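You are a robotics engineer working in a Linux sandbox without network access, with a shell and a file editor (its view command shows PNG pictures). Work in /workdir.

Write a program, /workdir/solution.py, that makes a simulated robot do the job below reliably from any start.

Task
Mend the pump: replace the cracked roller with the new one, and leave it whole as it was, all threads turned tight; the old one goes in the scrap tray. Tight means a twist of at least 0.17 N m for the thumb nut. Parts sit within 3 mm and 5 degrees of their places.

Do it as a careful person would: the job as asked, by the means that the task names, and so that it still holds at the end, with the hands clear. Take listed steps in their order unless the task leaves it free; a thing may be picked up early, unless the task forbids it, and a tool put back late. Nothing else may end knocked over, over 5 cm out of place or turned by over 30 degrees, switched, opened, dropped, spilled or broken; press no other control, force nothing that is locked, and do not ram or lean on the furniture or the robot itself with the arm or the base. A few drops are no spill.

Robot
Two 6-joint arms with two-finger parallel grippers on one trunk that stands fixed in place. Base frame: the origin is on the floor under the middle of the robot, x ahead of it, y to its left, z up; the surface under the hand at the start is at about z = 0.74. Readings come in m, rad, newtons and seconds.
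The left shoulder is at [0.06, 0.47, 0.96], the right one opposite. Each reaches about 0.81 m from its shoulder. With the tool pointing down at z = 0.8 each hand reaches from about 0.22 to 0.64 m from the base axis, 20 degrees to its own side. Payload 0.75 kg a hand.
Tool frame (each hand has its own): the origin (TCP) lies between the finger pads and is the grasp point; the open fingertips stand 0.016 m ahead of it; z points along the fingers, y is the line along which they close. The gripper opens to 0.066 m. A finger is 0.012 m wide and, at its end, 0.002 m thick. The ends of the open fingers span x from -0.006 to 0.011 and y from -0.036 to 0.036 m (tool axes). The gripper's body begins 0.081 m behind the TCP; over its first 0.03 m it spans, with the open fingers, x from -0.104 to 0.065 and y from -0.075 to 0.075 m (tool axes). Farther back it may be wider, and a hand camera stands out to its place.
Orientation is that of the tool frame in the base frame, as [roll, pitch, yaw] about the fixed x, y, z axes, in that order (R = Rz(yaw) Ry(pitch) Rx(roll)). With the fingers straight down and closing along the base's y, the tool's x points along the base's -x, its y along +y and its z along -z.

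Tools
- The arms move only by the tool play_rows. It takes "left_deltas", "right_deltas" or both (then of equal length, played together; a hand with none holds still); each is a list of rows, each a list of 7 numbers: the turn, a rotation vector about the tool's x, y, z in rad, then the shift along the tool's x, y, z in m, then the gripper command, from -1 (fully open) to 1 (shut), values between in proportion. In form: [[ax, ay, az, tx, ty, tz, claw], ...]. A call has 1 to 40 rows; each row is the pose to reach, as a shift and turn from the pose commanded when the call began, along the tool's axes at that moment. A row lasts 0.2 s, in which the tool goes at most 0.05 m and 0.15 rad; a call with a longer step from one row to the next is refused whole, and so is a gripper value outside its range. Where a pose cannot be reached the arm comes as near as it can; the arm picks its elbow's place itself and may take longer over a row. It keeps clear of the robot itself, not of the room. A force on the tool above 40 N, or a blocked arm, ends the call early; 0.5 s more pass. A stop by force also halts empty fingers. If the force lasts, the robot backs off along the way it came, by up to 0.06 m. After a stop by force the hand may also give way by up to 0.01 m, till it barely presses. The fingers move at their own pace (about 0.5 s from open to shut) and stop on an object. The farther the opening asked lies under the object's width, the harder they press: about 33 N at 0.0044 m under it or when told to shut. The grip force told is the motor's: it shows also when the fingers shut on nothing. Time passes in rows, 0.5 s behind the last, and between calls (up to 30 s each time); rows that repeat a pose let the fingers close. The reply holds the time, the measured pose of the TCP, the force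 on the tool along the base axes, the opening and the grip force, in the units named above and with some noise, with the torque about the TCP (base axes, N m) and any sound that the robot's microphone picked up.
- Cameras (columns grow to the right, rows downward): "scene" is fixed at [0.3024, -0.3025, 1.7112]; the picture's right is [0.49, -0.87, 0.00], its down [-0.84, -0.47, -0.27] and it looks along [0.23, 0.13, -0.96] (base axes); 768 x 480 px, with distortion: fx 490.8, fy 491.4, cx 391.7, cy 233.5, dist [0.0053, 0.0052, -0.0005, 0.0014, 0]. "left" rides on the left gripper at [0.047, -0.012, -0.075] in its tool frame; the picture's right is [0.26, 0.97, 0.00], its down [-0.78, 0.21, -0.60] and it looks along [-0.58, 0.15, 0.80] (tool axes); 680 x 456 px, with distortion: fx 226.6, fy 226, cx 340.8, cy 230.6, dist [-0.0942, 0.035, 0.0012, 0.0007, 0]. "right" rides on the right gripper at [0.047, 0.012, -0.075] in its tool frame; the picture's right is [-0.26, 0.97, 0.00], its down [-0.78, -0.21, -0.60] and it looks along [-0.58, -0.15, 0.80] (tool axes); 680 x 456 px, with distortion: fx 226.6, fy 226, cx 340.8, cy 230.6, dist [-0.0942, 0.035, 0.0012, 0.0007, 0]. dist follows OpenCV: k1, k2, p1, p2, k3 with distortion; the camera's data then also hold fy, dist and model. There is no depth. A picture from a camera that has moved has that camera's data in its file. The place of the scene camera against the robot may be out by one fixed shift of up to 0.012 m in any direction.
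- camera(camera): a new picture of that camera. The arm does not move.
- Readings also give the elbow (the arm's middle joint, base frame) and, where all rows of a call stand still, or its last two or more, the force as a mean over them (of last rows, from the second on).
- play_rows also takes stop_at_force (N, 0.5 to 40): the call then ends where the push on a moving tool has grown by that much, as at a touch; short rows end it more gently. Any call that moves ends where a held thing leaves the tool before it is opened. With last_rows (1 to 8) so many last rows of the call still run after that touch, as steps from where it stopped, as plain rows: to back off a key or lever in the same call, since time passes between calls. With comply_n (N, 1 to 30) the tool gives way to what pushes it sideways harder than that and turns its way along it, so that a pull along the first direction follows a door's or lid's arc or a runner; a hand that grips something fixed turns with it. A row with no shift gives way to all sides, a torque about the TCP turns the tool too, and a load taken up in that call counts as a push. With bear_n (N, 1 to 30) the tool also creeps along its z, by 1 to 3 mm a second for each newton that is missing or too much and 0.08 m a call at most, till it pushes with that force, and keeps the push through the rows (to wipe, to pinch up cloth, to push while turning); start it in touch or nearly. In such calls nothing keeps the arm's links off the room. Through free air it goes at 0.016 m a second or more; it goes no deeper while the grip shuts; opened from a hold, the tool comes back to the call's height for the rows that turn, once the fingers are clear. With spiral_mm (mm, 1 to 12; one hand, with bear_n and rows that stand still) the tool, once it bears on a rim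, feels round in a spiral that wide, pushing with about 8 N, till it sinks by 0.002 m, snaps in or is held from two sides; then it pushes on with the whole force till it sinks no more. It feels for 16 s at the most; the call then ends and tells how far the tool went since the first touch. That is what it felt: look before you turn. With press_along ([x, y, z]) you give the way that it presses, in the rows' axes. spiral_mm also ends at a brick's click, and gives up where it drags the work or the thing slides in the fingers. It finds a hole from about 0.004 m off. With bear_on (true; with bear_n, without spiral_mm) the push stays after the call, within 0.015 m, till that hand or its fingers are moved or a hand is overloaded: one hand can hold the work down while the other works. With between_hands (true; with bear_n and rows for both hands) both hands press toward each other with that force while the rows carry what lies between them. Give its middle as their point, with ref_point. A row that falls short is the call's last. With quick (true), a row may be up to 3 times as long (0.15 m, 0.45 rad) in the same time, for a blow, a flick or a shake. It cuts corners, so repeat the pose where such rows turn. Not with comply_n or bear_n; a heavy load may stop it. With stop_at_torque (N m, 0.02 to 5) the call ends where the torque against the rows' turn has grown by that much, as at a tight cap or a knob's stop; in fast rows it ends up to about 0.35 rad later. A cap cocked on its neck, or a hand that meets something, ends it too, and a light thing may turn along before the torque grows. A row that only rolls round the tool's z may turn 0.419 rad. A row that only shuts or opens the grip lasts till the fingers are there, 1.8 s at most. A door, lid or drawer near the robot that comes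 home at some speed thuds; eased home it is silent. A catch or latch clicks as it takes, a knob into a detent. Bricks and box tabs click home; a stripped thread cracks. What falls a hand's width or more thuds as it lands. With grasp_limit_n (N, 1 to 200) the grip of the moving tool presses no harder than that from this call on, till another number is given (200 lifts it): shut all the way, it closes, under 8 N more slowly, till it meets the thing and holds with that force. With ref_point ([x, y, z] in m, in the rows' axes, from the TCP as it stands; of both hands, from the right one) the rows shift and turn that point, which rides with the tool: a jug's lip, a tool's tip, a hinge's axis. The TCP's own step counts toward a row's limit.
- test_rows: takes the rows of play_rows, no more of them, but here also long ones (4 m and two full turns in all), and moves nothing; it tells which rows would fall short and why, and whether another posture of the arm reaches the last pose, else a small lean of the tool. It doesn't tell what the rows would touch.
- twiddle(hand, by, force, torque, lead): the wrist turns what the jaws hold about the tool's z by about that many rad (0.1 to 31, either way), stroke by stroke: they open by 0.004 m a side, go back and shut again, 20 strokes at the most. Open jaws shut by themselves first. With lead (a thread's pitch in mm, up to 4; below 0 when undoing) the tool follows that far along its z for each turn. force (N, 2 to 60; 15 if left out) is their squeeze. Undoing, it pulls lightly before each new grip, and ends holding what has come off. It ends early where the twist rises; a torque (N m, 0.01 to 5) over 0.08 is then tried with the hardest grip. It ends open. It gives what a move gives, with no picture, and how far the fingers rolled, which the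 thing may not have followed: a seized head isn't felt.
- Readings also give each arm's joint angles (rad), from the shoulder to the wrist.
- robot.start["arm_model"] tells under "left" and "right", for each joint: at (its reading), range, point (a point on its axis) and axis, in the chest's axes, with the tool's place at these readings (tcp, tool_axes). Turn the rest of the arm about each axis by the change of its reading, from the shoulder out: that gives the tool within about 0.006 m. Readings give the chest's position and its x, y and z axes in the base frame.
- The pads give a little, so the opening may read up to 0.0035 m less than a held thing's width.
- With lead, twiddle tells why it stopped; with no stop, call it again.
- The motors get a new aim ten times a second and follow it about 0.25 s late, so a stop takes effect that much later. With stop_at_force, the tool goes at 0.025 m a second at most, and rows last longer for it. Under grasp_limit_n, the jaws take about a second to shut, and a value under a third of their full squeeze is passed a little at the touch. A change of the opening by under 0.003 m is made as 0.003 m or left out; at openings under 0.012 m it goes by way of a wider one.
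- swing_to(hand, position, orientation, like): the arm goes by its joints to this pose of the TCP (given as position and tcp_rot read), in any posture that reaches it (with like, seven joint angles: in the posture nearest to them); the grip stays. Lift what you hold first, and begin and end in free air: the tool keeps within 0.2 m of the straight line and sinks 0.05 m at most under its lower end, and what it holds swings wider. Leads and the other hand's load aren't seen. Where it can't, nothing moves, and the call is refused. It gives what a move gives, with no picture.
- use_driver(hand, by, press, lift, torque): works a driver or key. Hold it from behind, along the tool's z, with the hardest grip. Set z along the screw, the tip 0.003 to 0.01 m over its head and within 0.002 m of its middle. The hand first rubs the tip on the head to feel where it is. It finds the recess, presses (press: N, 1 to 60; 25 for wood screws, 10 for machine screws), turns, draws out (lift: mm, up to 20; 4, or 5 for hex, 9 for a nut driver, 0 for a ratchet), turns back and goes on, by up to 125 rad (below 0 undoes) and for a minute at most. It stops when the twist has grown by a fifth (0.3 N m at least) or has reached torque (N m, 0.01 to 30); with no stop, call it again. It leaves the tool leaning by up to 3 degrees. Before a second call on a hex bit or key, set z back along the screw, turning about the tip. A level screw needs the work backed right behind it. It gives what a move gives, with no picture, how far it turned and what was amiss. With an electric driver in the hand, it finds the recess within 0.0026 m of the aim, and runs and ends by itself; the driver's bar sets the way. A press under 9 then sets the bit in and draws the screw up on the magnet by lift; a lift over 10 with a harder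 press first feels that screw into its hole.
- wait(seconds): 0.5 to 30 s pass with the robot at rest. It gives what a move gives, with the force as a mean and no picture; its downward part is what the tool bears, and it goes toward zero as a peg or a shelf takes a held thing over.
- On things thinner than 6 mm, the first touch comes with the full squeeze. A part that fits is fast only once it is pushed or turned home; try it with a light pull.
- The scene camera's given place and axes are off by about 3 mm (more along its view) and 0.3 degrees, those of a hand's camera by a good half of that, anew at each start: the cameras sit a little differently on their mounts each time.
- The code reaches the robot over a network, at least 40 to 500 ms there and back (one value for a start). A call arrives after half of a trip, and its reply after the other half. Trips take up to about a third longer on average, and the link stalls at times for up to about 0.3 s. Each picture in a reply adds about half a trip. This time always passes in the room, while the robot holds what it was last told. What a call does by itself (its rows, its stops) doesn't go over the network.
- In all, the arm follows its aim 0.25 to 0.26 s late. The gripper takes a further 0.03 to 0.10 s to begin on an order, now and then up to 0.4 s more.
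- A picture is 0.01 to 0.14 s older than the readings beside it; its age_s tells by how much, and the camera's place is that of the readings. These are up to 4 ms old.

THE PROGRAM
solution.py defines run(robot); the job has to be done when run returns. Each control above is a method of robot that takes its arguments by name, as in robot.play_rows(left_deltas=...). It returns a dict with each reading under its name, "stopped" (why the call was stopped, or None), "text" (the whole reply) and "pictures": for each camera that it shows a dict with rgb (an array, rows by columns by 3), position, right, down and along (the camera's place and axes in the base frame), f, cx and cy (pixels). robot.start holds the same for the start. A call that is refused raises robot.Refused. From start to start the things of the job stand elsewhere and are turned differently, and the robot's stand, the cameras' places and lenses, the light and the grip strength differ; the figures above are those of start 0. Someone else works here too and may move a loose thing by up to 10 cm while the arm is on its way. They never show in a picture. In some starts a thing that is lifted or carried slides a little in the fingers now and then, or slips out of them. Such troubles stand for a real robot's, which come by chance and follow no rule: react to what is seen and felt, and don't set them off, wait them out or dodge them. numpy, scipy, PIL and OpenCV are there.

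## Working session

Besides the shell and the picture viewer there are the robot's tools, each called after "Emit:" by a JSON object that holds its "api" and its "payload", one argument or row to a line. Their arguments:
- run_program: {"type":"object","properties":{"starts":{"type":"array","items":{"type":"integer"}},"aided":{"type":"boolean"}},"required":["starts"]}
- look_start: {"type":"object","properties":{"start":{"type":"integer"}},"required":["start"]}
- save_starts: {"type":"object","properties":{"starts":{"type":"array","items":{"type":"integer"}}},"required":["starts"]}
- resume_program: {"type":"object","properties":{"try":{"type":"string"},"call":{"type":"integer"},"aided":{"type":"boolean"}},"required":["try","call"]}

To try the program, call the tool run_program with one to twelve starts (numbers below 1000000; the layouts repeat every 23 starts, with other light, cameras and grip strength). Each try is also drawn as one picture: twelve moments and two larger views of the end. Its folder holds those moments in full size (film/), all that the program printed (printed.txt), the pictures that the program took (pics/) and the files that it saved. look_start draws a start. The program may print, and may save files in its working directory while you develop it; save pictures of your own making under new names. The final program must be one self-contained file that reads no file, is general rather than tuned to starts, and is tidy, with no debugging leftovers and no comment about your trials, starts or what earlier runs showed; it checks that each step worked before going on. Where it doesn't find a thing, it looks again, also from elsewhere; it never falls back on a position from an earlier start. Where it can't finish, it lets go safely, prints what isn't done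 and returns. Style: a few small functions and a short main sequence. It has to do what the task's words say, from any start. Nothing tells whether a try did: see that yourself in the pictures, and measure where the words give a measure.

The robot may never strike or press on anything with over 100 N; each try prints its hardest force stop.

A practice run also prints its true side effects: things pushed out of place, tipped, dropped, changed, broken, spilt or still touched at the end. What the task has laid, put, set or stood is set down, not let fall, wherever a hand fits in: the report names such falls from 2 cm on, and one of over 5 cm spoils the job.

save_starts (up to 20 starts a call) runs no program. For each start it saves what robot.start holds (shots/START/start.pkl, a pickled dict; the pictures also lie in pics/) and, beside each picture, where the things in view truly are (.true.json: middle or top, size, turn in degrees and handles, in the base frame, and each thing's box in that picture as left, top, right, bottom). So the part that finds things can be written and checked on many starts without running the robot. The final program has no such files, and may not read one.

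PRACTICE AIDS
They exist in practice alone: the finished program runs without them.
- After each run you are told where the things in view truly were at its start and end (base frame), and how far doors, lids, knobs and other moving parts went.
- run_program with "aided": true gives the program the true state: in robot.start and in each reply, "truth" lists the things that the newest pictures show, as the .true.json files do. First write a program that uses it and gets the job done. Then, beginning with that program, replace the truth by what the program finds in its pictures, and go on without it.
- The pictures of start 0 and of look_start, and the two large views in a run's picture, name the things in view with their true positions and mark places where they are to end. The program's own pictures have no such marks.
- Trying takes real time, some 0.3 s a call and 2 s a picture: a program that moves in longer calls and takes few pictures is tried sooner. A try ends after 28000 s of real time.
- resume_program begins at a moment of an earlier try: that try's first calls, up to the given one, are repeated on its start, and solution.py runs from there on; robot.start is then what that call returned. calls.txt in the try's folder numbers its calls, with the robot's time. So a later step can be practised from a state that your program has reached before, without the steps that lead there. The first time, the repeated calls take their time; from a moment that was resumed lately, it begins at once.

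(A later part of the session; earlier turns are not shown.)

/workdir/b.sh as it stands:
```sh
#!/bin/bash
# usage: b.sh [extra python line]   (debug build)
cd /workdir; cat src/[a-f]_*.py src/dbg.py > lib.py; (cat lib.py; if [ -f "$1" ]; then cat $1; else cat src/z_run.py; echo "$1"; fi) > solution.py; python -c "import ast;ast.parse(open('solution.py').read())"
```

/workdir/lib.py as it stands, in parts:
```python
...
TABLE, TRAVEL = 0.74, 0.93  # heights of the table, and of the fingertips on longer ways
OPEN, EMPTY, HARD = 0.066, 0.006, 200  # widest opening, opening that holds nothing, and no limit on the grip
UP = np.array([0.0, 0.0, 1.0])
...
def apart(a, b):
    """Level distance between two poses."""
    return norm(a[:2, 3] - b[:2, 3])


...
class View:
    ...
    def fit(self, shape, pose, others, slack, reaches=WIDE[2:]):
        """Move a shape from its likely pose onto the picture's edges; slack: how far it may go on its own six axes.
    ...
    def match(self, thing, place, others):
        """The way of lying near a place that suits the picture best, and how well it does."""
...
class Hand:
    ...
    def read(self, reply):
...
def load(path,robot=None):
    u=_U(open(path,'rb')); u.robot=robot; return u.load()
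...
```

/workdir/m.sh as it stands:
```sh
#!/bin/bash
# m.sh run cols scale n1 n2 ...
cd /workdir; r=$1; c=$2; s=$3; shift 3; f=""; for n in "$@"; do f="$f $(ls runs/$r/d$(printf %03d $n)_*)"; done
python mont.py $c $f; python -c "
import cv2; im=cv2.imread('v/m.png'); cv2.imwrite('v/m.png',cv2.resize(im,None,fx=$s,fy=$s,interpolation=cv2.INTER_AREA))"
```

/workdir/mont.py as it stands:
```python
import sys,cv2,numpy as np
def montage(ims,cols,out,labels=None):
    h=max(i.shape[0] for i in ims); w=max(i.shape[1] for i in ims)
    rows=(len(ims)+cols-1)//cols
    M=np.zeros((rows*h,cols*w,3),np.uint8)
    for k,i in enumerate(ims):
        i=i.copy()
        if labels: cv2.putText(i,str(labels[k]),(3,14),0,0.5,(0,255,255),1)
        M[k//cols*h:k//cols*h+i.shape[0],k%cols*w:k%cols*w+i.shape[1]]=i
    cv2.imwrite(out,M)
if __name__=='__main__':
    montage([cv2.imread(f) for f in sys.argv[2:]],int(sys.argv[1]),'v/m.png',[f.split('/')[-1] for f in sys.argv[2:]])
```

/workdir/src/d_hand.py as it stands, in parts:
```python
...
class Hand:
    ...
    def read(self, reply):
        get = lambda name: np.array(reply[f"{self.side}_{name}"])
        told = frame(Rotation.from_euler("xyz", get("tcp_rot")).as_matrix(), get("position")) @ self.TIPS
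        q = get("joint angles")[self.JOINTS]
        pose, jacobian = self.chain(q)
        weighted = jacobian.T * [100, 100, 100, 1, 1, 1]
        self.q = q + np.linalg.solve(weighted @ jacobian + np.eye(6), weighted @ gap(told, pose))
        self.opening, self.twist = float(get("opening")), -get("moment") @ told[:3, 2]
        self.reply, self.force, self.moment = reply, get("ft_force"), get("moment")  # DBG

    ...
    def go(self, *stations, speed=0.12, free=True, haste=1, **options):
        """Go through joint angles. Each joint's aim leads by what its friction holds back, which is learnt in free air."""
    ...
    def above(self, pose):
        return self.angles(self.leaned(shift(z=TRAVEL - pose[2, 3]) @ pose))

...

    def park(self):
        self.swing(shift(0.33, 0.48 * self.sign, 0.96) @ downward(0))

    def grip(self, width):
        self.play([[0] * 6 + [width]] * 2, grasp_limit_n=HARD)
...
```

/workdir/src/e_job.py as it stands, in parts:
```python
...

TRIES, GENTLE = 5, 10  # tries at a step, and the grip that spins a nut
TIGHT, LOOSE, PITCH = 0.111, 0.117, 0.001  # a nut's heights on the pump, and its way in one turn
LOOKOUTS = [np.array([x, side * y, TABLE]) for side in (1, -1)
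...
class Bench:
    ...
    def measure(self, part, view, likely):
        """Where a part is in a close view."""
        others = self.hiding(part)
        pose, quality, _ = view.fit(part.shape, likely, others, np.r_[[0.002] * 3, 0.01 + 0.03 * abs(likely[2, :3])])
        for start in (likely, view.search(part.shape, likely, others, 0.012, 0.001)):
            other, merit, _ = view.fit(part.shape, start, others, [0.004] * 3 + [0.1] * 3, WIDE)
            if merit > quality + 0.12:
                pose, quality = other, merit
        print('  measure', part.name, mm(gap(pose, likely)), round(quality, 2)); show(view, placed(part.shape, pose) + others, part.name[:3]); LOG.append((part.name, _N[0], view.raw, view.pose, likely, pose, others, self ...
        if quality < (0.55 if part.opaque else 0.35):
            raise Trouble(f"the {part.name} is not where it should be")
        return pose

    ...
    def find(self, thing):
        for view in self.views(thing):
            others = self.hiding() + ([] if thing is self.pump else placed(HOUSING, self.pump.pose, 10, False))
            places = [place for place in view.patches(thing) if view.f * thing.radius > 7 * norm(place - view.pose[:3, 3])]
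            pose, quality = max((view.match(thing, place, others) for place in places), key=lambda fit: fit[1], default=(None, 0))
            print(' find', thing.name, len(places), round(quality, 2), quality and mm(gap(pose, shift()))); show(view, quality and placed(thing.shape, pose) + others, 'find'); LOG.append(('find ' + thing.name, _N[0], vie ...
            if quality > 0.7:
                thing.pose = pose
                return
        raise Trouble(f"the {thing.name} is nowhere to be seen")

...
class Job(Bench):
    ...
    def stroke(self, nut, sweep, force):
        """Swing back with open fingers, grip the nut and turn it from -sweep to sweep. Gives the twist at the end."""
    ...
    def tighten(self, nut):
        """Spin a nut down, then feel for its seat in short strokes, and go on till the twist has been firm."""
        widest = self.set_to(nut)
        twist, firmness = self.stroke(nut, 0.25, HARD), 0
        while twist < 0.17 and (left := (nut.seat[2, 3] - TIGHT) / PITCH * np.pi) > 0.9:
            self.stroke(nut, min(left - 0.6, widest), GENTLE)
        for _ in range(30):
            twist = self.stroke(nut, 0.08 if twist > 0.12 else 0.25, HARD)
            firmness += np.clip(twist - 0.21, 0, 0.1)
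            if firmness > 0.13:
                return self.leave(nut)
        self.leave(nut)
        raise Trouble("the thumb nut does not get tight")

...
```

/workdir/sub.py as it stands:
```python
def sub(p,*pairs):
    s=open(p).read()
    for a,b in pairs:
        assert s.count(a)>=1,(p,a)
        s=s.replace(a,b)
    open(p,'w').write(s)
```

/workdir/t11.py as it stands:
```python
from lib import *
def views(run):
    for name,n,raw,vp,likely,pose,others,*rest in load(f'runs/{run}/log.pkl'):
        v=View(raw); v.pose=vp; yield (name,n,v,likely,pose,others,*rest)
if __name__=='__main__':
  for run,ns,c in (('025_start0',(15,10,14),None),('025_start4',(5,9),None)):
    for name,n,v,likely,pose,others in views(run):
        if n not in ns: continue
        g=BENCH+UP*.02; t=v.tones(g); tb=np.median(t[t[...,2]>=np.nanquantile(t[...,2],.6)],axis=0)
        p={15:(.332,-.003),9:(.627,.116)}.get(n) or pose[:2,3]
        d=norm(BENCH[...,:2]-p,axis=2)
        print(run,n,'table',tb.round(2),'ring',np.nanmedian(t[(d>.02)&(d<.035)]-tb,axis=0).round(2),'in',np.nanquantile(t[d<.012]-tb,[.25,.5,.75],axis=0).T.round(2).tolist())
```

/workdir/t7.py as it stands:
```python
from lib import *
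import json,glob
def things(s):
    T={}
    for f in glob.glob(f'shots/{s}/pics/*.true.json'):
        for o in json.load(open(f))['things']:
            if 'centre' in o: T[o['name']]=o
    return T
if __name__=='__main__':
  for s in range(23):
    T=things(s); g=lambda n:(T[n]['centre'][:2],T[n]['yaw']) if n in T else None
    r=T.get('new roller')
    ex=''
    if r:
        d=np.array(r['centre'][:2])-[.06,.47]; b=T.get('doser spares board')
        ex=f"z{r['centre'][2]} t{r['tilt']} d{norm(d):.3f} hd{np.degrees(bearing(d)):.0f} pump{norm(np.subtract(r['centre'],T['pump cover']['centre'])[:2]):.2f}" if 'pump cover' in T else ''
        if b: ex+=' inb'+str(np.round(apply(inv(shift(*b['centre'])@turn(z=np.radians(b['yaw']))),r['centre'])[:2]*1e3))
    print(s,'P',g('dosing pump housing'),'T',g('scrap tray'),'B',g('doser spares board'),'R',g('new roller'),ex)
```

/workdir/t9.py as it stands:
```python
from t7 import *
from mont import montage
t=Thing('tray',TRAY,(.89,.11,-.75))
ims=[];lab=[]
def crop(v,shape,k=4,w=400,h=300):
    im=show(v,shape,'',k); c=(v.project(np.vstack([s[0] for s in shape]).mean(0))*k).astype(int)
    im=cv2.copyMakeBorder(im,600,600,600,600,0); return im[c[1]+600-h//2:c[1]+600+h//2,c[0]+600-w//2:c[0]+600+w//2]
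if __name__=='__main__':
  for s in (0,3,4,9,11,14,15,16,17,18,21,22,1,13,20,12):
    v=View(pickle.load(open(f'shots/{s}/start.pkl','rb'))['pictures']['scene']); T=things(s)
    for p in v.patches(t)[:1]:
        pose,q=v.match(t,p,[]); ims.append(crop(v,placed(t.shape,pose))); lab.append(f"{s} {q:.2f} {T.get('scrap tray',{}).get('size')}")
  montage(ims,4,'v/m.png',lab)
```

```bash
paste /tmp/034_start1.txt /tmp/034_start17.txt
```

```text
LEAN 0.033244272644096004 P-135.0 N-135.0	LEAN 0.008672507751116948 P-120.0 N-120.0
UN 0.40 q 0.396 twist -0.04 P-135.0 N-135.0	UN 0.40 q 0.393 twist 0.09 P-120.0 N-120.0
UN 0.33 q 0.349 twist -0.12 P-135.0 N-132.0	UN 0.33 q 0.346 twist -0.18 P-120.0 N-117.0
UN 0.26 q 0.274 twist -0.10 P-135.0 N-128.0	UN 0.26 q 0.271 twist -0.16 P-120.0 N-113.0
UN 0.19 q 0.199 twist -0.10 P-135.0 N-123.0	UN 0.19 q 0.197 twist -0.14 P-120.0 N-109.0
UN 0.12 q 0.131 twist -0.08 P-135.0 N-120.0	UN 0.12 q 0.129 twist -0.11 P-120.0 N-105.0
UN 0.05 q 0.056 twist -0.05 P-135.0 N-115.0	UN 0.05 q 0.056 twist -0.06 P-120.0 N-101.0
UN -0.02 q -0.012 twist -0.04 P-135.0 N-111.0	UN -0.02 q -0.015 twist -0.08 P-120.0 N-97.0
UN -0.09 q -0.084 twist -0.09 P-135.0 N-107.0	UN -0.09 q -0.085 twist -0.03 P-120.0 N-93.0
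UN -0.16 q -0.147 twist -0.08 P-135.0 N-104.0	UN -0.16 q -0.149 twist -0.04 P-120.0 N-89.0
UN -0.23 q -0.223 twist -0.02 P-135.0 N-99.0	UN -0.23 q -0.220 twist -0.06 P-120.0 N-85.0
UN -0.30 q -0.290 twist -0.04 P-135.0 N-95.0	UN -0.30 q -0.291 twist -0.12 P-120.0 N-81.0
UN -0.37 q -0.361 twist -0.08 P-135.0 N-91.0	UN -0.37 q -0.361 twist -0.10 P-120.0 N-77.0
UN -0.44 q -0.432 twist -0.07 P-135.0 N-88.0	UN -0.44 q -0.431 twist -0.11 P-120.0 N-73.0
TI -0.20 q -0.208 twist 0.04 P-135.0 N-99.0	TI -0.20 q -0.211 twist 0.04 P-120.0 N-85.0
TI -0.14 q -0.145 twist 0.06 P-135.0 N-102.0	TI -0.14 q -0.152 twist 0.09 P-120.0 N-88.0
TI -0.08 q -0.081 twist 0.02 P-135.0 N-106.0	TI -0.08 q -0.089 twist 0.10 P-120.0 N-92.0
TI -0.02 q -0.030 twist 0.09 P-135.0 N-109.0	TI -0.02 q -0.031 twist 0.10 P-120.0 N-95.0
TI 0.04 q 0.036 twist 0.06 P-135.0 N-112.0	TI 0.04 q 0.032 twist 0.09 P-120.0 N-99.0
TI 0.10 q 0.091 twist 0.10 P-135.0 N-115.0	TI 0.10 q 0.087 twist 0.13 P-120.0 N-102.0
TI 0.16 q 0.147 twist 0.05 P-135.0 N-119.0	TI 0.16 q 0.145 twist 0.11 P-120.0 N-105.0
TI 0.22 q 0.213 twist 0.14 P-135.0 N-123.0	TI 0.22 q 0.215 twist 0.11 P-120.0 N-109.0
TI 0.28 q 0.266 twist 0.18 P-135.0 N-125.0	TI 0.28 q 0.262 twist 0.17 P-120.0 N-112.0
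TI 0.34 q 0.323 twist 0.18 P-135.0 N-129.0	TI 0.34 q 0.323 twist 0.18 P-120.0 N-115.0
TI 0.40 q 0.382 twist 0.24 P-135.0 N-132.0	TI 0.40 q 0.379 twist 0.21 P-120.0 N-119.0
TI 0.46 q 0.445 twist 0.22 P-135.0 N-135.0	TI 0.46 q 0.447 twist 0.22 P-120.0 N-122.0
TI 0.52 q 0.500 twist 0.32 P-135.0 N-138.0	TI 0.52 q 0.499 twist 0.27 P-120.0 N-125.0
TI 0.58 q 0.556 twist 0.30 P-135.0 N-141.0	TI 0.58 q 0.558 twist 0.35 P-120.0 N-129.0
TI 0.64 q 0.614 twist 0.31 P-135.0 N-144.0	TI 0.64 q 0.613 twist 0.37 P-120.0 N-132.0
TI 0.70 q 0.681 twist 0.26 P-135.0 N-145.0	TI 0.70 q 0.665 twist 0.45 P-120.0 N-135.0
TI 0.76 q 0.733 twist 0.38 P-135.0 N-145.0	TI 0.76 q 0.726 twist 0.47 P-120.0 N-138.0
TI 0.82 q 0.793 twist 0.38 P-135.0 N-147.0	TI 0.82 q 0.787 twist 0.44 P-120.0 N-138.0
TI 0.88 q 0.852 twist 0.40 P-135.0 N-150.0	TI 0.88 q 0.850 twist 0.41 P-120.0 N-138.0
LOOSE P-135.0 N-88.0	LOOSE P-120.0 N-71.0
CONE 0.25 -0.07 0.04 P-135.0 N-116.0	CONE 0.25 -0.01 0.08 P-120.0 N-99.0
CONE 0.25 0.05 0.22 P-135.0 N-141.0	CONE 0.25 0.06 0.23 P-120.0 N-127.0
CONE 0.25 0.14 0.4 P-135.0 N-154.0	CONE 0.25 0.11 0.22 P-121.0 N-143.0
CONE 0.25 0.11 0.08 P-135.0 N-156.0	CONE 0.25 0.03 0.2 P-121.0 N-145.0
CONE 0.25 0.21 0.34 P-135.0 N-156.0	CONE 0.25 0.19 0.23 P-121.0 N-145.0
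CONE 0.25 0.27 0.3 P-135.0 N-157.0	CONE 0.25 0.2 0.09 P-121.0 N-147.0
CONE 0.25 0.2 0.15 P-135.0 N-157.0	CONE 0.25 0.18 0.21 P-121.0 N-147.0
LOOSE P-135.0 N-95.0	LOOSE P-121.0 N-91.0
CONE 0.15 0.03 0.13 P-135.0 N-123.0	CONE 0.15 0.1 0.13 P-121.0 N-118.0
CONE 0.15 0.19 0.27 P-135.0 N-150.0	CONE 0.15 0.21 0.27 P-121.0 N-135.0
CONE 0.15 0.22 0.27 P-135.0 N-152.0	CONE 0.15 0.22 0.36 P-121.0 N-146.0
CONE 0.15 0.17 0.32 P-134.0 N-153.0	CONE 0.15 0.22 0.28 P-121.0 N-147.0
CONE 0.15 0.13 0.25 P-134.0 N-153.0	CONE 0.15 0.23 0.43 P-121.0 N-147.0
CONE 0.15 0.21 0.37 P-134.0 N-153.0	CONE 0.15 0.24 0.25 P-121.0 N-152.0
CONE 0.15 0.25 0.36 P-134.0 N-154.0	CONE 0.15 0.28 0.29 P-121.0 N-152.0
```

```bash
cd /workdir && python - <<'E'
from sub import sub
sub('src/d_hand.py',('''-get("moment") @ told[:3, 2]''','''get("moment") @ (UP - told[:3, 2]) / 2'''))
sub('src/e_job.py',('''            twist = self.stroke(nut, 0.08 if twist > 0.12 else 0.25, HARD)
            firmness += np.clip(twist - 0.21, 0, 0.1)
            if firmness > 0.13:''','''            twist = self.stroke(nut, 0.1 if twist > SEATED else 0.25, HARD)
            firmness += np.clip(twist - SEATED, 0, 0.12)
            if firmness > 0.21:'''),
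('while twist < 0.17 and','while twist < SEATED and'),
('''TRIES, GENTLE = 5, 10  # tries at a step, and the grip that spins a nut
''','''TRIES = 5  # at each step
GENTLE, SEATED = 10, 0.15  # the grip that spins a nut, and the twist that no free nut needs
'''))
E
grep -n "measure cover" runs/032_start1/printed.txt runs/032_start0/printed.txt; ls runs/032_start1 | grep cov; cat t16.py
```

```text
runs/032_start1/printed.txt:129:  measure cover [ 0.6 -0.3 -0.3][-0.  -0.3 -0. ] 0.6
runs/032_start1/printed.txt:130:  measure cover [-0.2  0.1  0.1][0.1 0.2 0.2] 0.92
runs/032_start1/printed.txt:133:  measure cover [-0.6 -0.2  0.5][-0.1  0.5 -0. ] 0.9
runs/032_start1/printed.txt:206:  measure cover [-0.2  0.2  1.6][-0.1  0.6  0.2] 0.9
runs/032_start1/printed.txt:212:  measure cover [0.2 1.5 0.5][ 0.1 -0.1  0.1] 0.93
runs/032_start1/printed.txt:214:  measure cover [ 0.1 -0.4  0. ][-0.3 -0.2 -0. ] 0.56
runs/032_start1/printed.txt:226:  measure cover [ 0.3 -0.5 -0.1][-0.6 -0.2 -0.1] 0.38
runs/032_start1/printed.txt:228:  measure cover [ 0.6 -0.9  0.5][-0.3  0.1  0.1] 0.43
runs/032_start0/printed.txt:150:  measure cover [0.3 0.  0.2][-0.3 -0.5 -0.4] 0.69
runs/032_start0/printed.txt:151:  measure cover [ 0.1 -0.2  0.1][-0.4 -0.3  0. ] 0.77
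runs/032_start0/printed.txt:154:  measure cover [-0.6  0.3  0. ][-0.2  0.1  0.6] 0.84
runs/032_start0/printed.txt:259:  measure cover [-0.1  0.2  0.7][-0.3  0.3 -0.2] 0.85
runs/032_start0/printed.txt:264:  measure cover [ 0.4 -0.3  0. ][-0.4 -0.4 -0.6] 0.87
runs/032_start0/printed.txt:266:  measure cover [0.5 0.1 0. ][-0.  -0.3 -0.2] 0.72
runs/032_start0/printed.txt:278:  measure cover [0.4 0.4 0.1][ 0.  -0.1 -0.2] 0.63
runs/032_start0/printed.txt:280:  measure cover [ 0.7  0.7 -0.1][-0.1 -0.   0.1] 0.6
d053_cov.jpg
d054_cov.jpg
d055_cov.jpg
d076_cov.jpg
d077_cov.jpg
d078_cov.jpg
d079_cov.jpg
d080_cov.jpg
from t11 import *
import sys
from mont import montage
from t9 import crop
ims=[];lab=[]
for name,n,v,likely,pose,others,tr,pump in views(sys.argv[1]):
    if name==sys.argv[2] and int(sys.argv[3])<=n<=int(sys.argv[4]):
        T=[(o['centre'],o['yaw'],o['tilt']) for o in tr or [] if o['name']==name and norm(np.array(o['centre'])[:2]-pose[:2,3])<.04]
        print(n,mm(gap(inv(pump)@pose,shift()))[:24],T)
        sh={'thumb nut':NUT,'cover':COVER,'bridge':BRIDGE}.get(name,ROLLER)
        ims.append(crop(v,placed(sh,pose)+others,2,300,240) if 0 else crop(v,placed(sh,pose),2,300,240)); lab.append(str(n))
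montage(ims,5,'v/m.png',lab)
```

```bash
cd /workdir && ./m.sh 032_start1 2 0.6 53 78 79 80; cat t11.py; cat t9.py | head -20
```

```text
from lib import *
def views(run):
    for name,n,raw,vp,likely,pose,others,*rest in load(f'runs/{run}/log.pkl'):
        v=View(raw); v.pose=vp; yield (name,n,v,likely,pose,others,*rest)
if __name__=='__main__':
  for run,ns,c in (('025_start0',(15,10,14),None),('025_start4',(5,9),None)):
    for name,n,v,likely,pose,others in views(run):
        if n not in ns: continue
        g=BENCH+UP*.02; t=v.tones(g); tb=np.median(t[t[...,2]>=np.nanquantile(t[...,2],.6)],axis=0)
        p={15:(.332,-.003),9:(.627,.116)}.get(n) or pose[:2,3]
        d=norm(BENCH[...,:2]-p,axis=2)
        print(run,n,'table',tb.round(2),'ring',np.nanmedian(t[(d>.02)&(d<.035)]-tb,axis=0).round(2),'in',np.nanquantile(t[d<.012]-tb,[.25,.5,.75],axis=0).T.round(2).tolist())
from t7 import *
from mont import montage
t=Thing('tray',TRAY,(.89,.11,-.75))
ims=[];lab=[]
def crop(v,shape,k=4,w=400,h=300):
    im=show(v,shape,'',k); c=(v.project(np.vstack([s[0] for s in shape]).mean(0))*k).astype(int)
    im=cv2.copyMakeBorder(im,600,600,600,600,0); return im[c[1]+600-h//2:c[1]+600+h//2,c[0]+600-w//2:c[0]+600+w//2]
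if __name__=='__main__':
  for s in (0,3,4,9,11,14,15,16,17,18,21,22,1,13,20,12):
    v=View(pickle.load(open(f'shots/{s}/start.pkl','rb'))['pictures']['scene']); T=things(s)
    for p in v.patches(t)[:1]:
        pose,q=v.match(t,p,[]); ims.append(crop(v,placed(t.shape,pose))); lab.append(f"{s} {q:.2f} {T.get('scrap tray',{}).get('size')}")
  montage(ims,4,'v/m.png',lab)
```

View /workdir/v/m.png

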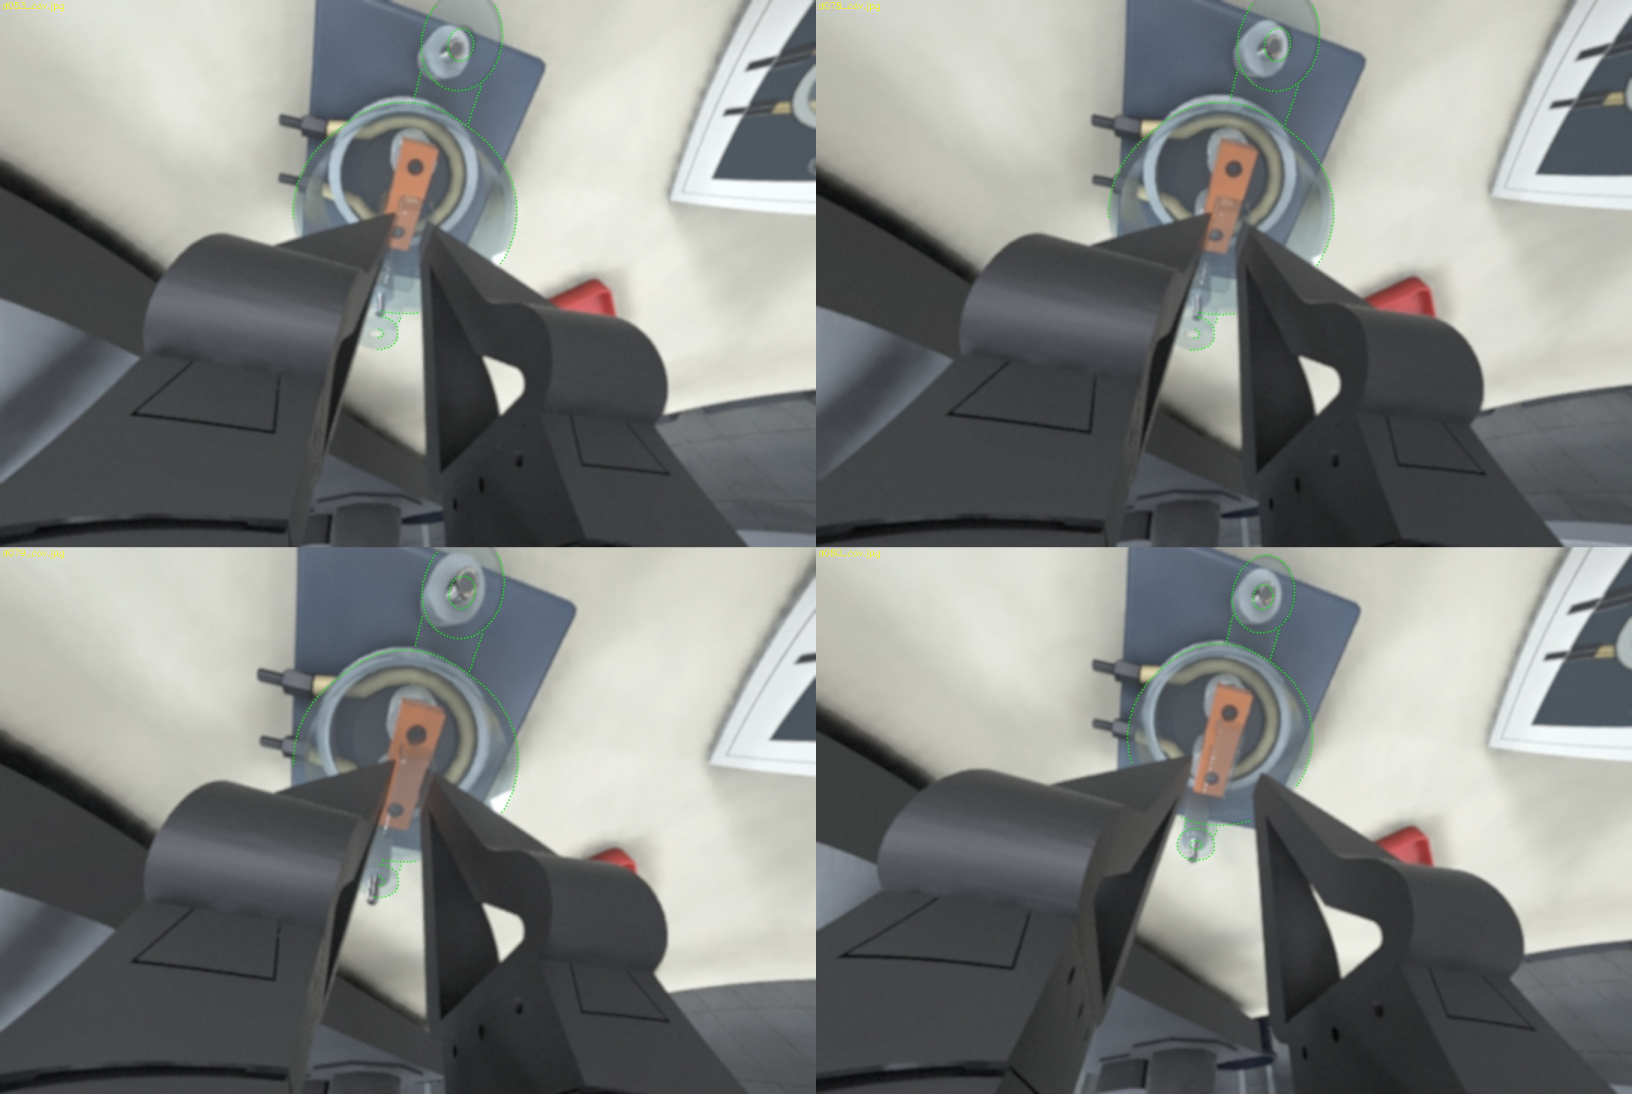

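```bash
cd /workdir && python - <<'E'
from sub import sub
sub('src/e_job.py',('''        if quality < (0.55 if part.opaque else 0.35):''','''        if quality < (0.55 if part not in (self.load, *self.mounted) else 0.45 if part.opaque else 0.2):'''))
E
./b.sh "TRIES=3"; python t7.py | cut -c1-200 | head -24
```

```text
0 P ([0.529, -0.137], -117.0) T ([0.516, -0.374], -91.0) B ([0.546, 0.141], -78.0) R ([0.587, 0.146], 110.0) z0.762 t0 d0.619 hd-32 pump0.29 inb[ 4. 41.]
1 P ([0.429, 0.052], -135.0) T ([0.525, -0.239], -85.0) B ([0.531, 0.244], -90.0) R ([0.603, 0.219], 87.0) z0.751 t90 d0.598 hd-25 pump0.24 inb[25. 72.]
2 P ([0.507, -0.104], -118.0) T ([0.51, -0.39], -107.0) B ([0.536, 0.158], -95.0) R ([0.471, 0.215], -119.0) z0.751 t90 d0.484 hd-32 pump0.32 inb[-51. -70.]
3 P ([0.482, 0.067], -73.0) T ([0.55, -0.223], -80.0) B ([0.587, 0.339], -97.0) R ([0.615, 0.249], -167.0) z0.754 t0 d0.597 hd-22 pump0.22 inb[86. 39.]
4 P ([0.455, -0.143], -126.0) T None B ([0.568, 0.155], -93.0) R ([0.636, 0.119], -94.0) z0.751 t90 d0.675 hd-31 pump0.32 inb[32. 70.]
5 P ([0.456, -0.063], -145.0) T ([0.57, -0.377], -107.0) B ([0.552, 0.147], -73.0) R ([0.585, 0.178], 48.0) z0.762 t0 d0.601 hd-29 pump0.28 inb[-20.  41.]
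6 P ([0.465, -0.069], -140.0) T None B ([0.587, 0.131], -86.0) R ([0.537, 0.207], 11.0) z0.751 t90 d0.545 hd-29 pump0.29 inb[-79. -45.]
7 P ([0.471, 0.067], -29.0) T None B ([0.621, 0.271], -107.0) R ([0.56, 0.306], -108.0) z0.751 t90 d0.526 hd-18 pump0.25 inb[-16. -69.]
8 P ([0.46, -0.059], -83.0) T ([0.546, -0.304], -87.0) B ([0.549, 0.196], -97.0) R ([0.564, 0.263], -10.0) z0.751 t90 d0.545 hd-22 pump0.34 inb[-68.   7.]
9 P ([0.456, -0.087], -63.0) T ([0.575, -0.302], -66.0) B ([0.581, 0.192], -92.0) R ([0.581, 0.268], -175.0) z0.751 t90 d0.559 hd-21 pump0.37 inb[-76.  -3.]
10 P ([0.417, 0.053], -144.0) T ([0.497, -0.267], -87.0) B ([0.501, 0.236], -108.0) R ([0.553, 0.267], 52.0) z0.762 t0 d0.533 hd-22 pump0.26 inb[-46.  40.]
11 P ([0.503, -0.094], -123.0) T ([0.546, -0.308], -90.0) B ([0.633, 0.147], -60.0) R ([0.589, 0.212], -156.0) z0.751 t90 d0.589 hd-26 pump0.32 inb[-78.  -6.]
12 P ([0.526, -0.103], -117.0) T ([0.509, -0.358], -94.0) B ([0.51, 0.17], -72.0) R ([0.474, 0.146], -66.0) z0.762 t0 d0.526 hd-38 pump0.26 inb[ 12. -42.]
13 P ([0.464, -0.068], -52.0) T ([0.5, -0.299], -117.0) B ([0.522, 0.214], -81.0) R ([0.496, 0.188], -161.0) z0.762 t0 d0.519 hd-33 pump0.25 inb[ 22. -30.]
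14 P ([0.464, -0.077], -102.0) T ([0.562, -0.342], -88.0) B ([0.526, 0.146], -100.0) R ([0.597, 0.102], -97.0) z0.751 t90 d0.651 hd-34 pump0.22 inb[31. 78.]
15 P ([0.434, -0.002], -114.0) T ([0.524, -0.311], -72.0) B ([0.495, 0.228], -68.0) R ([0.586, 0.195], -149.0) z0.754 t0 d0.594 hd-28 pump0.25 inb[65. 72.]
16 P ([0.467, -0.088], -117.0) T None B ([0.533, 0.211], -98.0) R ([0.557, 0.16], -76.0) z0.762 t0 d0.586 hd-32 pump0.26 inb[47. 31.]
17 P ([0.437, -0.074], -120.0) T ([0.501, -0.299], -115.0) B ([0.538, 0.171], -118.0) R ([0.561, 0.197], 9.0) z0.762 t0 d0.571 hd-29 pump0.30 inb[-34.   8.]
18 P ([0.443, -0.094], -22.0) T ([0.555, -0.314], -76.0) B ([0.552, 0.171], -97.0) R ([0.583, 0.129], 14.0) z0.762 t0 d0.624 hd-33 pump0.26 inb[38. 36.]
19 P ([0.355, -0.016], -140.0) T ([0.549, -0.264], -88.0) B ([0.53, 0.239], -78.0) R ([0.578, 0.222], 91.0) z0.762 t0 d0.574 hd-26 pump0.33 inb[27. 43.]
20 P ([0.441, -0.035], -97.0) T ([0.57, -0.223], -123.0) B ([0.516, 0.237], -117.0) R ([0.545, 0.249], 59.0) z0.762 t0 d0.533 hd-24 pump0.30 inb[-24.  20.]
21 P ([0.475, -0.077], -168.0) T ([0.622, -0.288], -105.0) B ([0.55, 0.23], -80.0) R ([0.523, 0.142], -27.0) z0.754 t0 d0.567 hd-35 pump0.23 inb[ 82. -42.]
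22 P ([0.516, -0.102], -110.0) T ([0.582, -0.333], -66.0) B ([0.512, 0.132], -87.0) R ([0.542, 0.209], 169.0) z0.754 t0 d0.548 hd-28 pump0.31 inb[-75.  34.]
```

Emit:
{"api": "run_program", "payload": {
  "starts": [134,118],
  "aided": true
}}

```text
start 134: the program ran to its end; ended at 771 s after 397 calls; force stops 0; side effects: none; picture: runs/035_start134/film.png
truly, at the start (base frame, m): dosing pump housing middle [0.355, -0.016, 0.801], turned -140.0 degrees; pump roller middle [0.372, -0.01, 0.82], turned -140.0 degrees; new roller middle [0.578, 0.222, 0.762], turned 91.0 degrees; roller bridge middle [0.359, -0.021, 0.84], turned -140.0 degrees; pump cover middle [0.359, -0.021, 0.841], turned -140.0 degrees; thumb nut middle [0.406, 0.018, 0.86], turned -140.0 degrees; thumb nut middle [0.312, -0.06, 0.86], turned -140.0 degrees; cracked roller middle [0.345, -0.032, 0.82], turned -140.0 degrees; scrap tray top [0.549, -0.264, 0.744], turned -88.0 degrees; doser spares board middle [0.53, 0.239, 0.75], turned -78.0 degrees
truly, at the end (base frame, m): dosing pump housing middle [0.361, -0.001, 0.801], turned -136.0 degrees; pump roller middle [0.377, 0.007, 0.82], turned -132.0 degrees; new roller middle [0.353, -0.017, 0.82], turned 15.0 degrees; roller bridge middle [0.365, -0.005, 0.84], turned -136.0 degrees; pump cover middle [0.365, -0.004, 0.841], turned -136.0 degrees; thumb nut middle [0.408, 0.038, 0.86], turned -49.0 degrees; thumb nut middle [0.321, -0.048, 0.86], turned -51.0 degrees; cracked roller middle [0.552, -0.263, 0.758], turned -174.0 degrees; scrap tray top [0.549, -0.264, 0.744], turned -88.0 degrees; scrap tray middle [0.549, -0.264, 0.752], turned -88.0 degrees; doser spares board middle [0.53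, 0.239, 0.75], turned -78.0 degrees
2.3 863.8] op 0.0244 F [-0.7 -1.3  0.2] M [ 0.35 -0.05  0.  ] gf 8.9 []
[(0.864, 43.0)]
  measure thumb nut [-0.1  0.1 -1.1][ 0. -0.  0.] 1.0
    miss [-0.3  1.  -1. ][0. 0. 0.]
stroke 2.80 twist -0.03 t 713.3 p [316.2 -52.5 863.4] op 0.0244 F [ 2.7  5.4 -0.6] M [ 0.26 -0.04 -0.03] gf 8.2 []
[(0.863, 83.0)]
  measure thumb nut [-0.2 -0.3 -0.9][ 0.1 -0.1  0.1] 1.0
    miss [ 0.5  0.9 -1.9][0. 0. 0.]
stroke 2.80 twist 0.01 t 722.0 p [316.1 -52.7 863.5] op 0.0244 F [-3.8 -4.3 -0.8] M [ 0.38 -0.15  0.  ] gf 8.3 []
[(0.862, 124.0)]
  measure thumb nut [ 0.1  0.3 -1. ][ 0.1 -0.1 -0. ] 1.0
    miss [ 0.1  1.2 -2.8][0. 0. 0.]
stroke 2.80 twist 0.06 t 730.6 p [316.3 -52.3 863.8] op 0.0242 F [-3.3 -4.3 -0.4] M [ 0.3  -0.31  0.06] gf 7.8 []
[(0.862, 164.0)]
  measure thumb nut [ 0.  -0.5 -0.7][-0.  -0.   0.1] 0.92
    miss [ 0.1  0.9 -3.6][0. 0. 0.]
stroke 1.20 twist 0.04 t 736.7 p [315.5 -51.9 864.2] op 0.024 F [ 6.5 11.9  6.1] M [-0.4   0.28  0.05] gf 9.1 []
[(0.861, -156.0)]
  measure thumb nut [-0.1  0.  -0.7][-0.1  0.1  0.1] 0.92
    miss [-0.1 -0.3 -4.6][0. 0. 0.]
    miss [-0.1 -0.3 -4.6][0. 0. 0.]
    miss [-0.2 -0.3 -0.4][ 0.2 -0.1 -0.3]
stroke 0.25 twist 0.07 t 741.7 p [316.6 -51.8 859.7] op 0.0236 F [ 1.6  1.2 -0.3] M [-0.04  0.22  0.07] gf 32.7 []
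[(0.86, 67.0)]
  measure thumb nut [-0.  -0.2  0.1][-0.1  0.   0. ] 0.85
    miss [-0.5 -0.3 -0.1][0. 0. 0.]
stroke 0.25 twist 0.03 t 744.7 p [316.6 -51.9 859.7] op 0.0236 F [-0.9  1.  -0.3] M [-0.26  0.08  0.03] gf 33.2 []
[(0.86, 39.0)]
  measure thumb nut [-0.  -0.2 -0.1][-0.1 -0.  -0. ] 0.88
    miss [-0.4 -0.5 -0.3][0. 0. 0.]
stroke 0.25 twist 0.10 t 747.7 p [316.6 -51.9 859.7] op 0.0232 F [-1.1 -2.1 -0.1] M [0.05 0.2  0.1 ] gf 32.4 []
[(0.86, 11.0)]
  measure thumb nut [-0.   0.  -0.3][-0.1  0.  -0. ] 0.85
    miss [-0.2 -0.6 -0.7][0. 0. 0.]
stroke 0.25 twist 0.29 t 750.6 p [316.9 -51.8 859.8] op 0.0238 F [-0.5 -1.7  0.2] M [ 0.1  -0.09  0.29] gf 32.7 []
[(0.86, -17.0)]
  measure thumb nut [ 0.  -0.   0.4][-0. -0. -0.] 0.88
    miss [-0.5 -0.8 -0.3][0. 0. 0.]
stroke 0.10 twist 0.29 t 753.6 p [317.  -51.1 859.9] op 0.0236 F [5.6 8.  0.7] M [-0.25  0.27  0.29] gf 33.2 []
[(0.86, -44.0)]
  sight [-0.5  0.2  0. ][ 0.  -0.1 -0.3] 0.98 chi 0
  measure thumb nut [0.  0.1 0.2][-0.   0.1  0.2] 0.91
== CHECKPOINT 15 call 392 t 760.0
 find scrap tray 1 0.95 [ 544.  -271.7  739.6][ 0.  -0.  91.6]
 find cracked roller 1 1.0 [ 545.4 -270.4  740.1][ -0.   -0.  134.7]
== CHECKPOINT 16 call 396 t 768.0
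The pump is mended.

start 118: the program ran to its end; ended at 1042 s after 520 calls; force stops 0; side effects: none; picture: runs/035_start118/film.png
truly, at the start (base frame, m): dosing pump housing middle [0.482, 0.067, 0.801], turned -73.0 degrees; pump roller middle [0.482, 0.085, 0.82], turned -73.0 degrees; new roller middle [0.615, 0.249, 0.754], turned -167.0 degrees; roller bridge middle [0.487, 0.069, 0.84], turned -73.0 degrees; pump cover middle [0.487, 0.069, 0.841], turned -73.0 degrees; thumb nut middle [0.469, 0.127, 0.86], turned -73.0 degrees; thumb nut middle [0.506, 0.011, 0.86], turned -73.0 degrees; cracked roller middle [0.493, 0.052, 0.82], turned -73.0 degrees; scrap tray top [0.55, -0.223, 0.744], turned -80.0 degrees; scrap tray middle [0.55, -0.223, 0.752], turned -80.0 degrees
truly, at the end (base frame, m): dosing pump housing middle [0.478, 0.066, 0.801], turned -75.0 degrees; pump roller middle [0.48, 0.084, 0.82], turned -76.0 degrees; new roller middle [0.488, 0.052, 0.82], turned 169.0 degrees; roller bridge middle [0.484, 0.068, 0.84], turned -76.0 degrees; pump cover middle [0.483, 0.068, 0.841], turned -75.0 degrees; thumb nut middle [0.469, 0.127, 0.86], turned 37.0 degrees; thumb nut middle [0.5, 0.009, 0.86], turned 69.0 degrees; cracked roller middle [0.556, -0.222, 0.758], turned -129.0 degrees; scrap tray top [0.55, -0.223, 0.744], turned -80.0 degrees; doser spares board middle [0.587, 0.339, 0.75], turned -97.0 degrees; scrap tray middle [0.55, -0.223, 0.752], turned -80.0 degrees
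.9 865.7] op 0.024 F [ 0.8 -2.  -0.9] M [0.24 0.22 0.  ] gf 7.6 []
[(0.865, 60.0)]
  measure thumb nut [ 0.1 -0.2 -0.2][-0.1 -0.  -0. ] 0.99
    miss [ 0.6 -1.  -2.1][0. 0. 0.]
stroke 2.80 twist 0.11 t 974.7 p [474.  120.9 866.2] op 0.024 F [ 6.6 -5.2  1.8] M [0.02 0.15 0.11] gf 8.1 []
[(0.864, 101.0)]
  measure thumb nut [-0.2  0.1 -1.1][-0.1 -0.   0. ] 0.99
    miss [ 0.3 -0.4 -2.7][0. 0. 0.]
stroke 2.80 twist -0.00 t 983.6 p [474.4 121.1 865.6] op 0.024 F [ 4.  -2.2  0.3] M [ 0.2   0.04 -0.01] gf 9.1 []
[(0.863, 143.0)]
  measure thumb nut [ 0.3  0.2 -1. ][-0.1 -0.   0. ] 1.0
    miss [ 0.3 -0.4 -3.3][0. 0. 0.]
stroke 2.80 twist 0.00 t 992.1 p [473.6 121.3 865.2] op 0.024 F [-3.   2.8  0.1] M [-0.05 -0.38  0.01] gf 9.5 []
[(0.862, -176.0)]
  measure thumb nut [-0.2  0.  -0.9][-0.1 -0.   0.1] 0.99
    miss [ 0.6 -0.1 -4.3][0. 0. 0.]
    miss [ 0.6 -0.1 -4.3][0. 0. 0.]
    miss [-0.4  0.2  0.5][-0.1  0.1 -0.4]
stroke 2.80 twist 0.05 t 1002.3 p [474.8 120.9 860.4] op 0.024 F [-13.    8.7  -2.4] M [ 0.02 -0.14  0.05] gf 8.2 []
[(0.861, -136.0)]
  measure thumb nut [-0.9  0.4 -1.2][-0.   0.1 -0. ] 0.96
    miss [-1.2  0.3 -1.6][0. 0. 0.]
stroke 1.20 twist 0.06 t 1008.5 p [473.8 121.  861.5] op 0.0243 F [ 6.2 -4.9 -0.2] M [0.02 0.12 0.06] gf 9.1 []
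[(0.861, -96.0)]
  measure thumb nut [-0.2  0.5  0. ][-0.   0.   0.1] 0.82
    miss [-1.   0.4 -1.2][0. 0. 0.]
stroke 0.25 twist 0.04 t 1012.2 p [474.3 121.  861.3] op 0.0235 F [-1.3 -0.7  1.3] M [-0.12 -0.48  0.05] gf 33.8 []
[(0.86, 127.0)]
  measure thumb nut [ 0.1 -0.1 -0.1][-0.  0.  0.] 0.84
    miss [-0.7  0.6 -1.2][0. 0. 0.]
stroke 0.25 twist 0.06 t 1015.4 p [474.1 121.  861.3] op 0.0235 F [ 6.8 -6.4  1.7] M [0.4  0.06 0.05] gf 32.9 []
[(0.86, 99.0)]
  measure thumb nut [-0.   0.1 -0. ][ 0.  0. -0.] 0.87
    miss [-0.7  0.8 -1.1][0. 0. 0.]
stroke 0.25 twist 0.29 t 1018.7 p [474.3 120.9 861. ] op 0.0238 F [10.4 -9.   3. ] M [0.21 0.33 0.28] gf 33.0 []
[(0.86, 70.0)]
  measure thumb nut [ 0.1  0.  -0.4][0.  0.1 0.2] 0.83
    miss [-0.4  0.8 -1.3][0. 0. 0.]
stroke 0.10 twist 0.40 t 1021.5 p [474.1 121.1 861. ] op 0.0235 F [-6.   2.8 -0.3] M [-0.16 -0.44  0.41] gf 32.9 []
[(0.86, 47.0)]
  sight [ 0.2  0.  -0.2][ 0.  -0.1 -0. ] 0.9 chi 0
  measure thumb nut [-0.1  0.1  0.4][-0.  0.  0.] 0.89
== CHECKPOINT 15 call 514 t 1028.5
 find scrap tray 1 0.97 [ 567.  -229.8  740.8][  0.   -0.  101.9]
 find cracked roller 1 1.0 [ 571.6 -227.1  740.8][ -0.   -0.  164.4]
== CHECKPOINT 16 call 519 t 1038.8
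The pump is mended.
```

```bash
cd /workdir; grep -E "Trouble|PUMP|CHECK" runs/035_start134/printed.txt | cut -c1-150 | tr '\n' ';'; echo; grep -E "Trouble|PUMP|CHECK" runs/035_start118/printed.txt | cut -c1-150| tr '\n' ';'; cat > t18.py <<'E'
# true pump track and lowest qualities of a run
from lib import *
import sys,re
for run in sys.argv[1:]:
    print('==',run); last=None; out=[]
    for name,n,raw,vp,likely,pose,others,tr,pump in load(f'runs/{run}/log.pkl'):
        for o in tr or []:
            if 'housing' in o['name']:
                p=np.r_[o['centre'][:2],o['yaw']/1000]
                if last is None or abs(p-last).max()>.0021: out.append(f"{n}:{name[:6]}{np.round(p*1000).astype(int).tolist()}"); last=p
    print(' '.join(out))
    t=open(f'runs/{run}/printed.txt').read()
    for k in ('sight','measure thumb','measure cover','measure bridge','measure cracked','measure new'):
        q=sorted(float(m) for m in re.findall(k+r'.*\] (\d\.\d+)',t)); print(k,q[:4],end='; ')
    print('chi',sorted(map(int,re.findall(r'chi (\d+)',t)))[-4:])
    print([ (l[:140]) for l in t.split('\n') if l.startswith(('Trouble','Not done','The pump'))])
E
echo; python t18.py 035_start134 035_start118
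```

```text
PUMP [354.9 -25.1 740. ][ 0.   0.  39.8];== CHECKPOINT 1 call 10 t 12.7;== CHECKPOINT 2 call 16 t 28.5;== CHECKPOINT 3 call 77 t 155.4;== CHECKPOINT 4 call 134 t 274.9;== CHECKPOINT 5 call 148 t 304.6;== CHECKPOINT 6 call 165 t 338.6;== CHECKPOINT 7 call 167 t 343.7;== CHECKPOINT 8 call 181 t 369.0;== CHECKPOINT 9 call 209 t 418.7;PUMP [360.6 -10.3 740. ][ 0.   0.  43.6];== CHECKPOINT 10 call 231 t 459.3;== CHECKPOINT 11 call 254 t 505.1;== CHECKPOINT 12 call 273 t 539.9;== CHECKPOINT 13 call 324 t 637.2;== CHECKPOINT 14 call 343 t 670.9;== CHECKPOINT 15 call 392 t 760.0;== CHECKPOINT 16 call 396 t 768.0;
PUMP [492.7  63.  740. ][  0.    0.  -72.3];== CHECKPOINT 1 call 10 t 12.0;== CHECKPOINT 2 call 16 t 27.0;== CHECKPOINT 3 call 128 t 265.2;== CHECKPOINT 4 call 184 t 380.0;== CHECKPOINT 5 call 196 t 406.3;== CHECKPOINT 6 call 208 t 432.5;== CHECKPOINT 7 call 210 t 438.5;== CHECKPOINT 8 call 241 t 502.1;== CHECKPOINT 9 call 271 t 557.5;== CHECKPOINT 10 call 296 t 603.2;== CHECKPOINT 11 call 319 t 648.0;== CHECKPOINT 12 call 342 t 690.8;== CHECKPOINT 13 call 451 t 908.8;== CHECKPOINT 14 call 468 t 940.2;== CHECKPOINT 15 call 514 t 1028.5;== CHECKPOINT 16 call 519 t 1038.8;
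== 035_start134
3:find p[355, -16, -140] 54:find b[360, -1, -136]
sight [0.88, 0.9, 0.91, 0.93]; measure thumb [0.82, 0.85, 0.85, 0.85]; measure cover [0.58, 0.62, 0.7, 0.71]; measure bridge [0.92, 0.96, 0.97, 0.97]; measure cracked [0.75, 0.75, 0.88]; measure new [0.64, 0.73, 0.76, 0.81]; chi [2, 2, 5, 470]
['The pump is mended.']
== 035_start118
3:find p[482, 67, -73] 8:thumb [479, 67, -74]
sight [0.79, 0.88, 0.89, 0.9]; measure thumb [0.82, 0.82, 0.83, 0.84]; measure cover [0.53, 0.54, 0.6, 0.64]; measure bridge [0.84, 0.84, 0.87, 0.89]; measure cracked [0.66, 0.74, 0.8, 0.81]; measure new [0.68, 0.72, 0.77, 0.77]; chi [5, 17, 22, 28]
['The pump is mended.']
```

View /workdir/runs/035_start134/film.png

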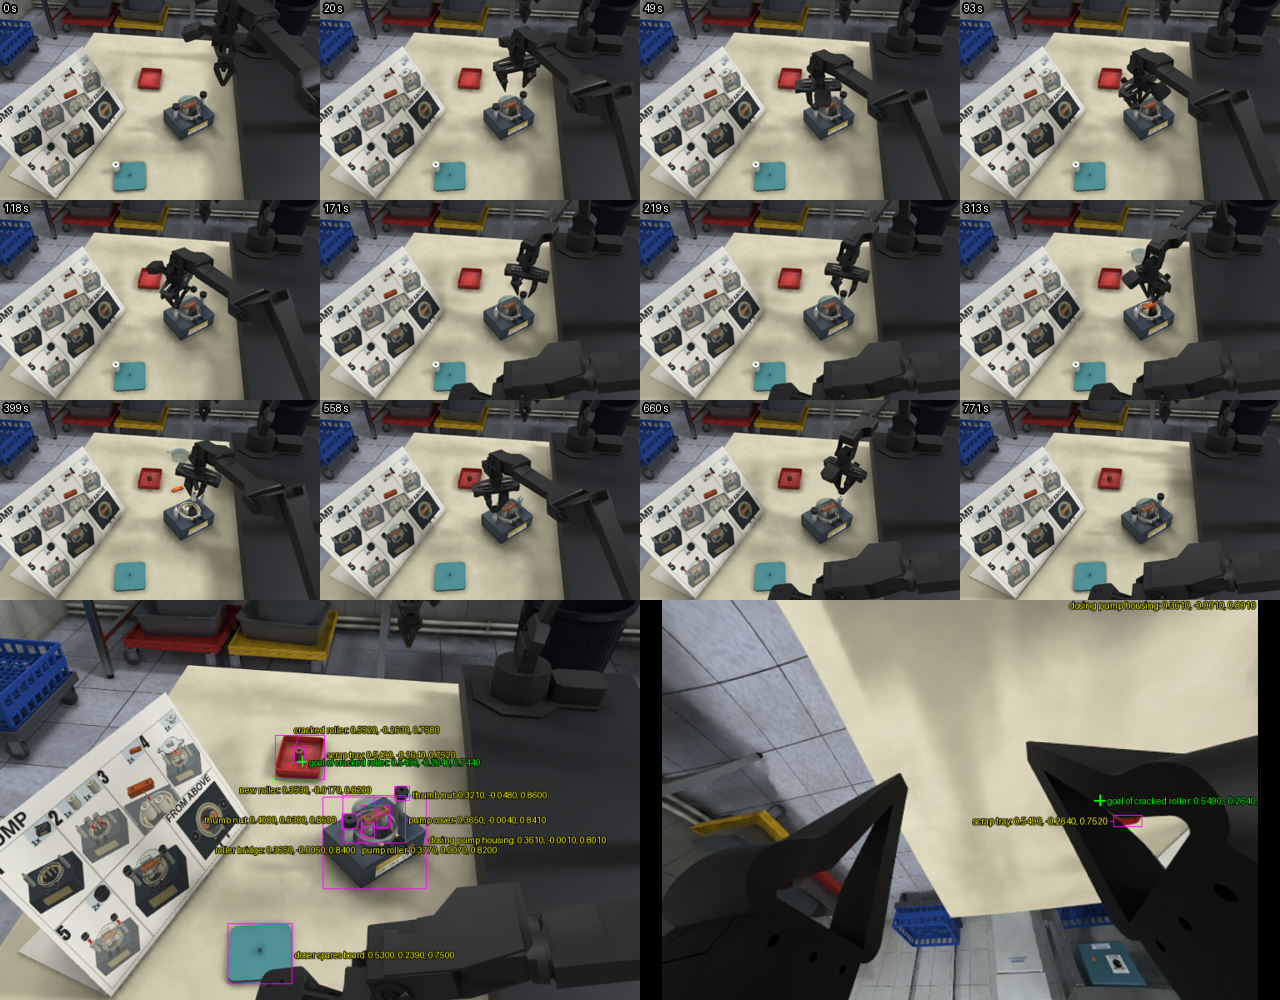

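```bash
cd /workdir && python - <<'E'
from sub import sub
sub('src/d_hand.py',('''    def park(self):
''','''    def park(self):
        if self.pose[2, 3] < TRAVEL - 0.01:
            self.go(self.above(self.pose))
'''))
sub('src/e_job.py',('''            pose, quality = max((view.match(thing, place, others) for place in places), key=lambda fit: fit[1], default=(None, 0))
''','''            merit = lambda fit: fit[1] + (fit[1] > 0.7 and thing.pose is not None and apart(fit[0], thing.pose) < 0.02)
            pose, quality = max((view.match(thing, place, others) for place in places), key=merit, default=(None, 0))
'''))
E
./b.sh "TRIES=4"
```

```text
(no output)
```

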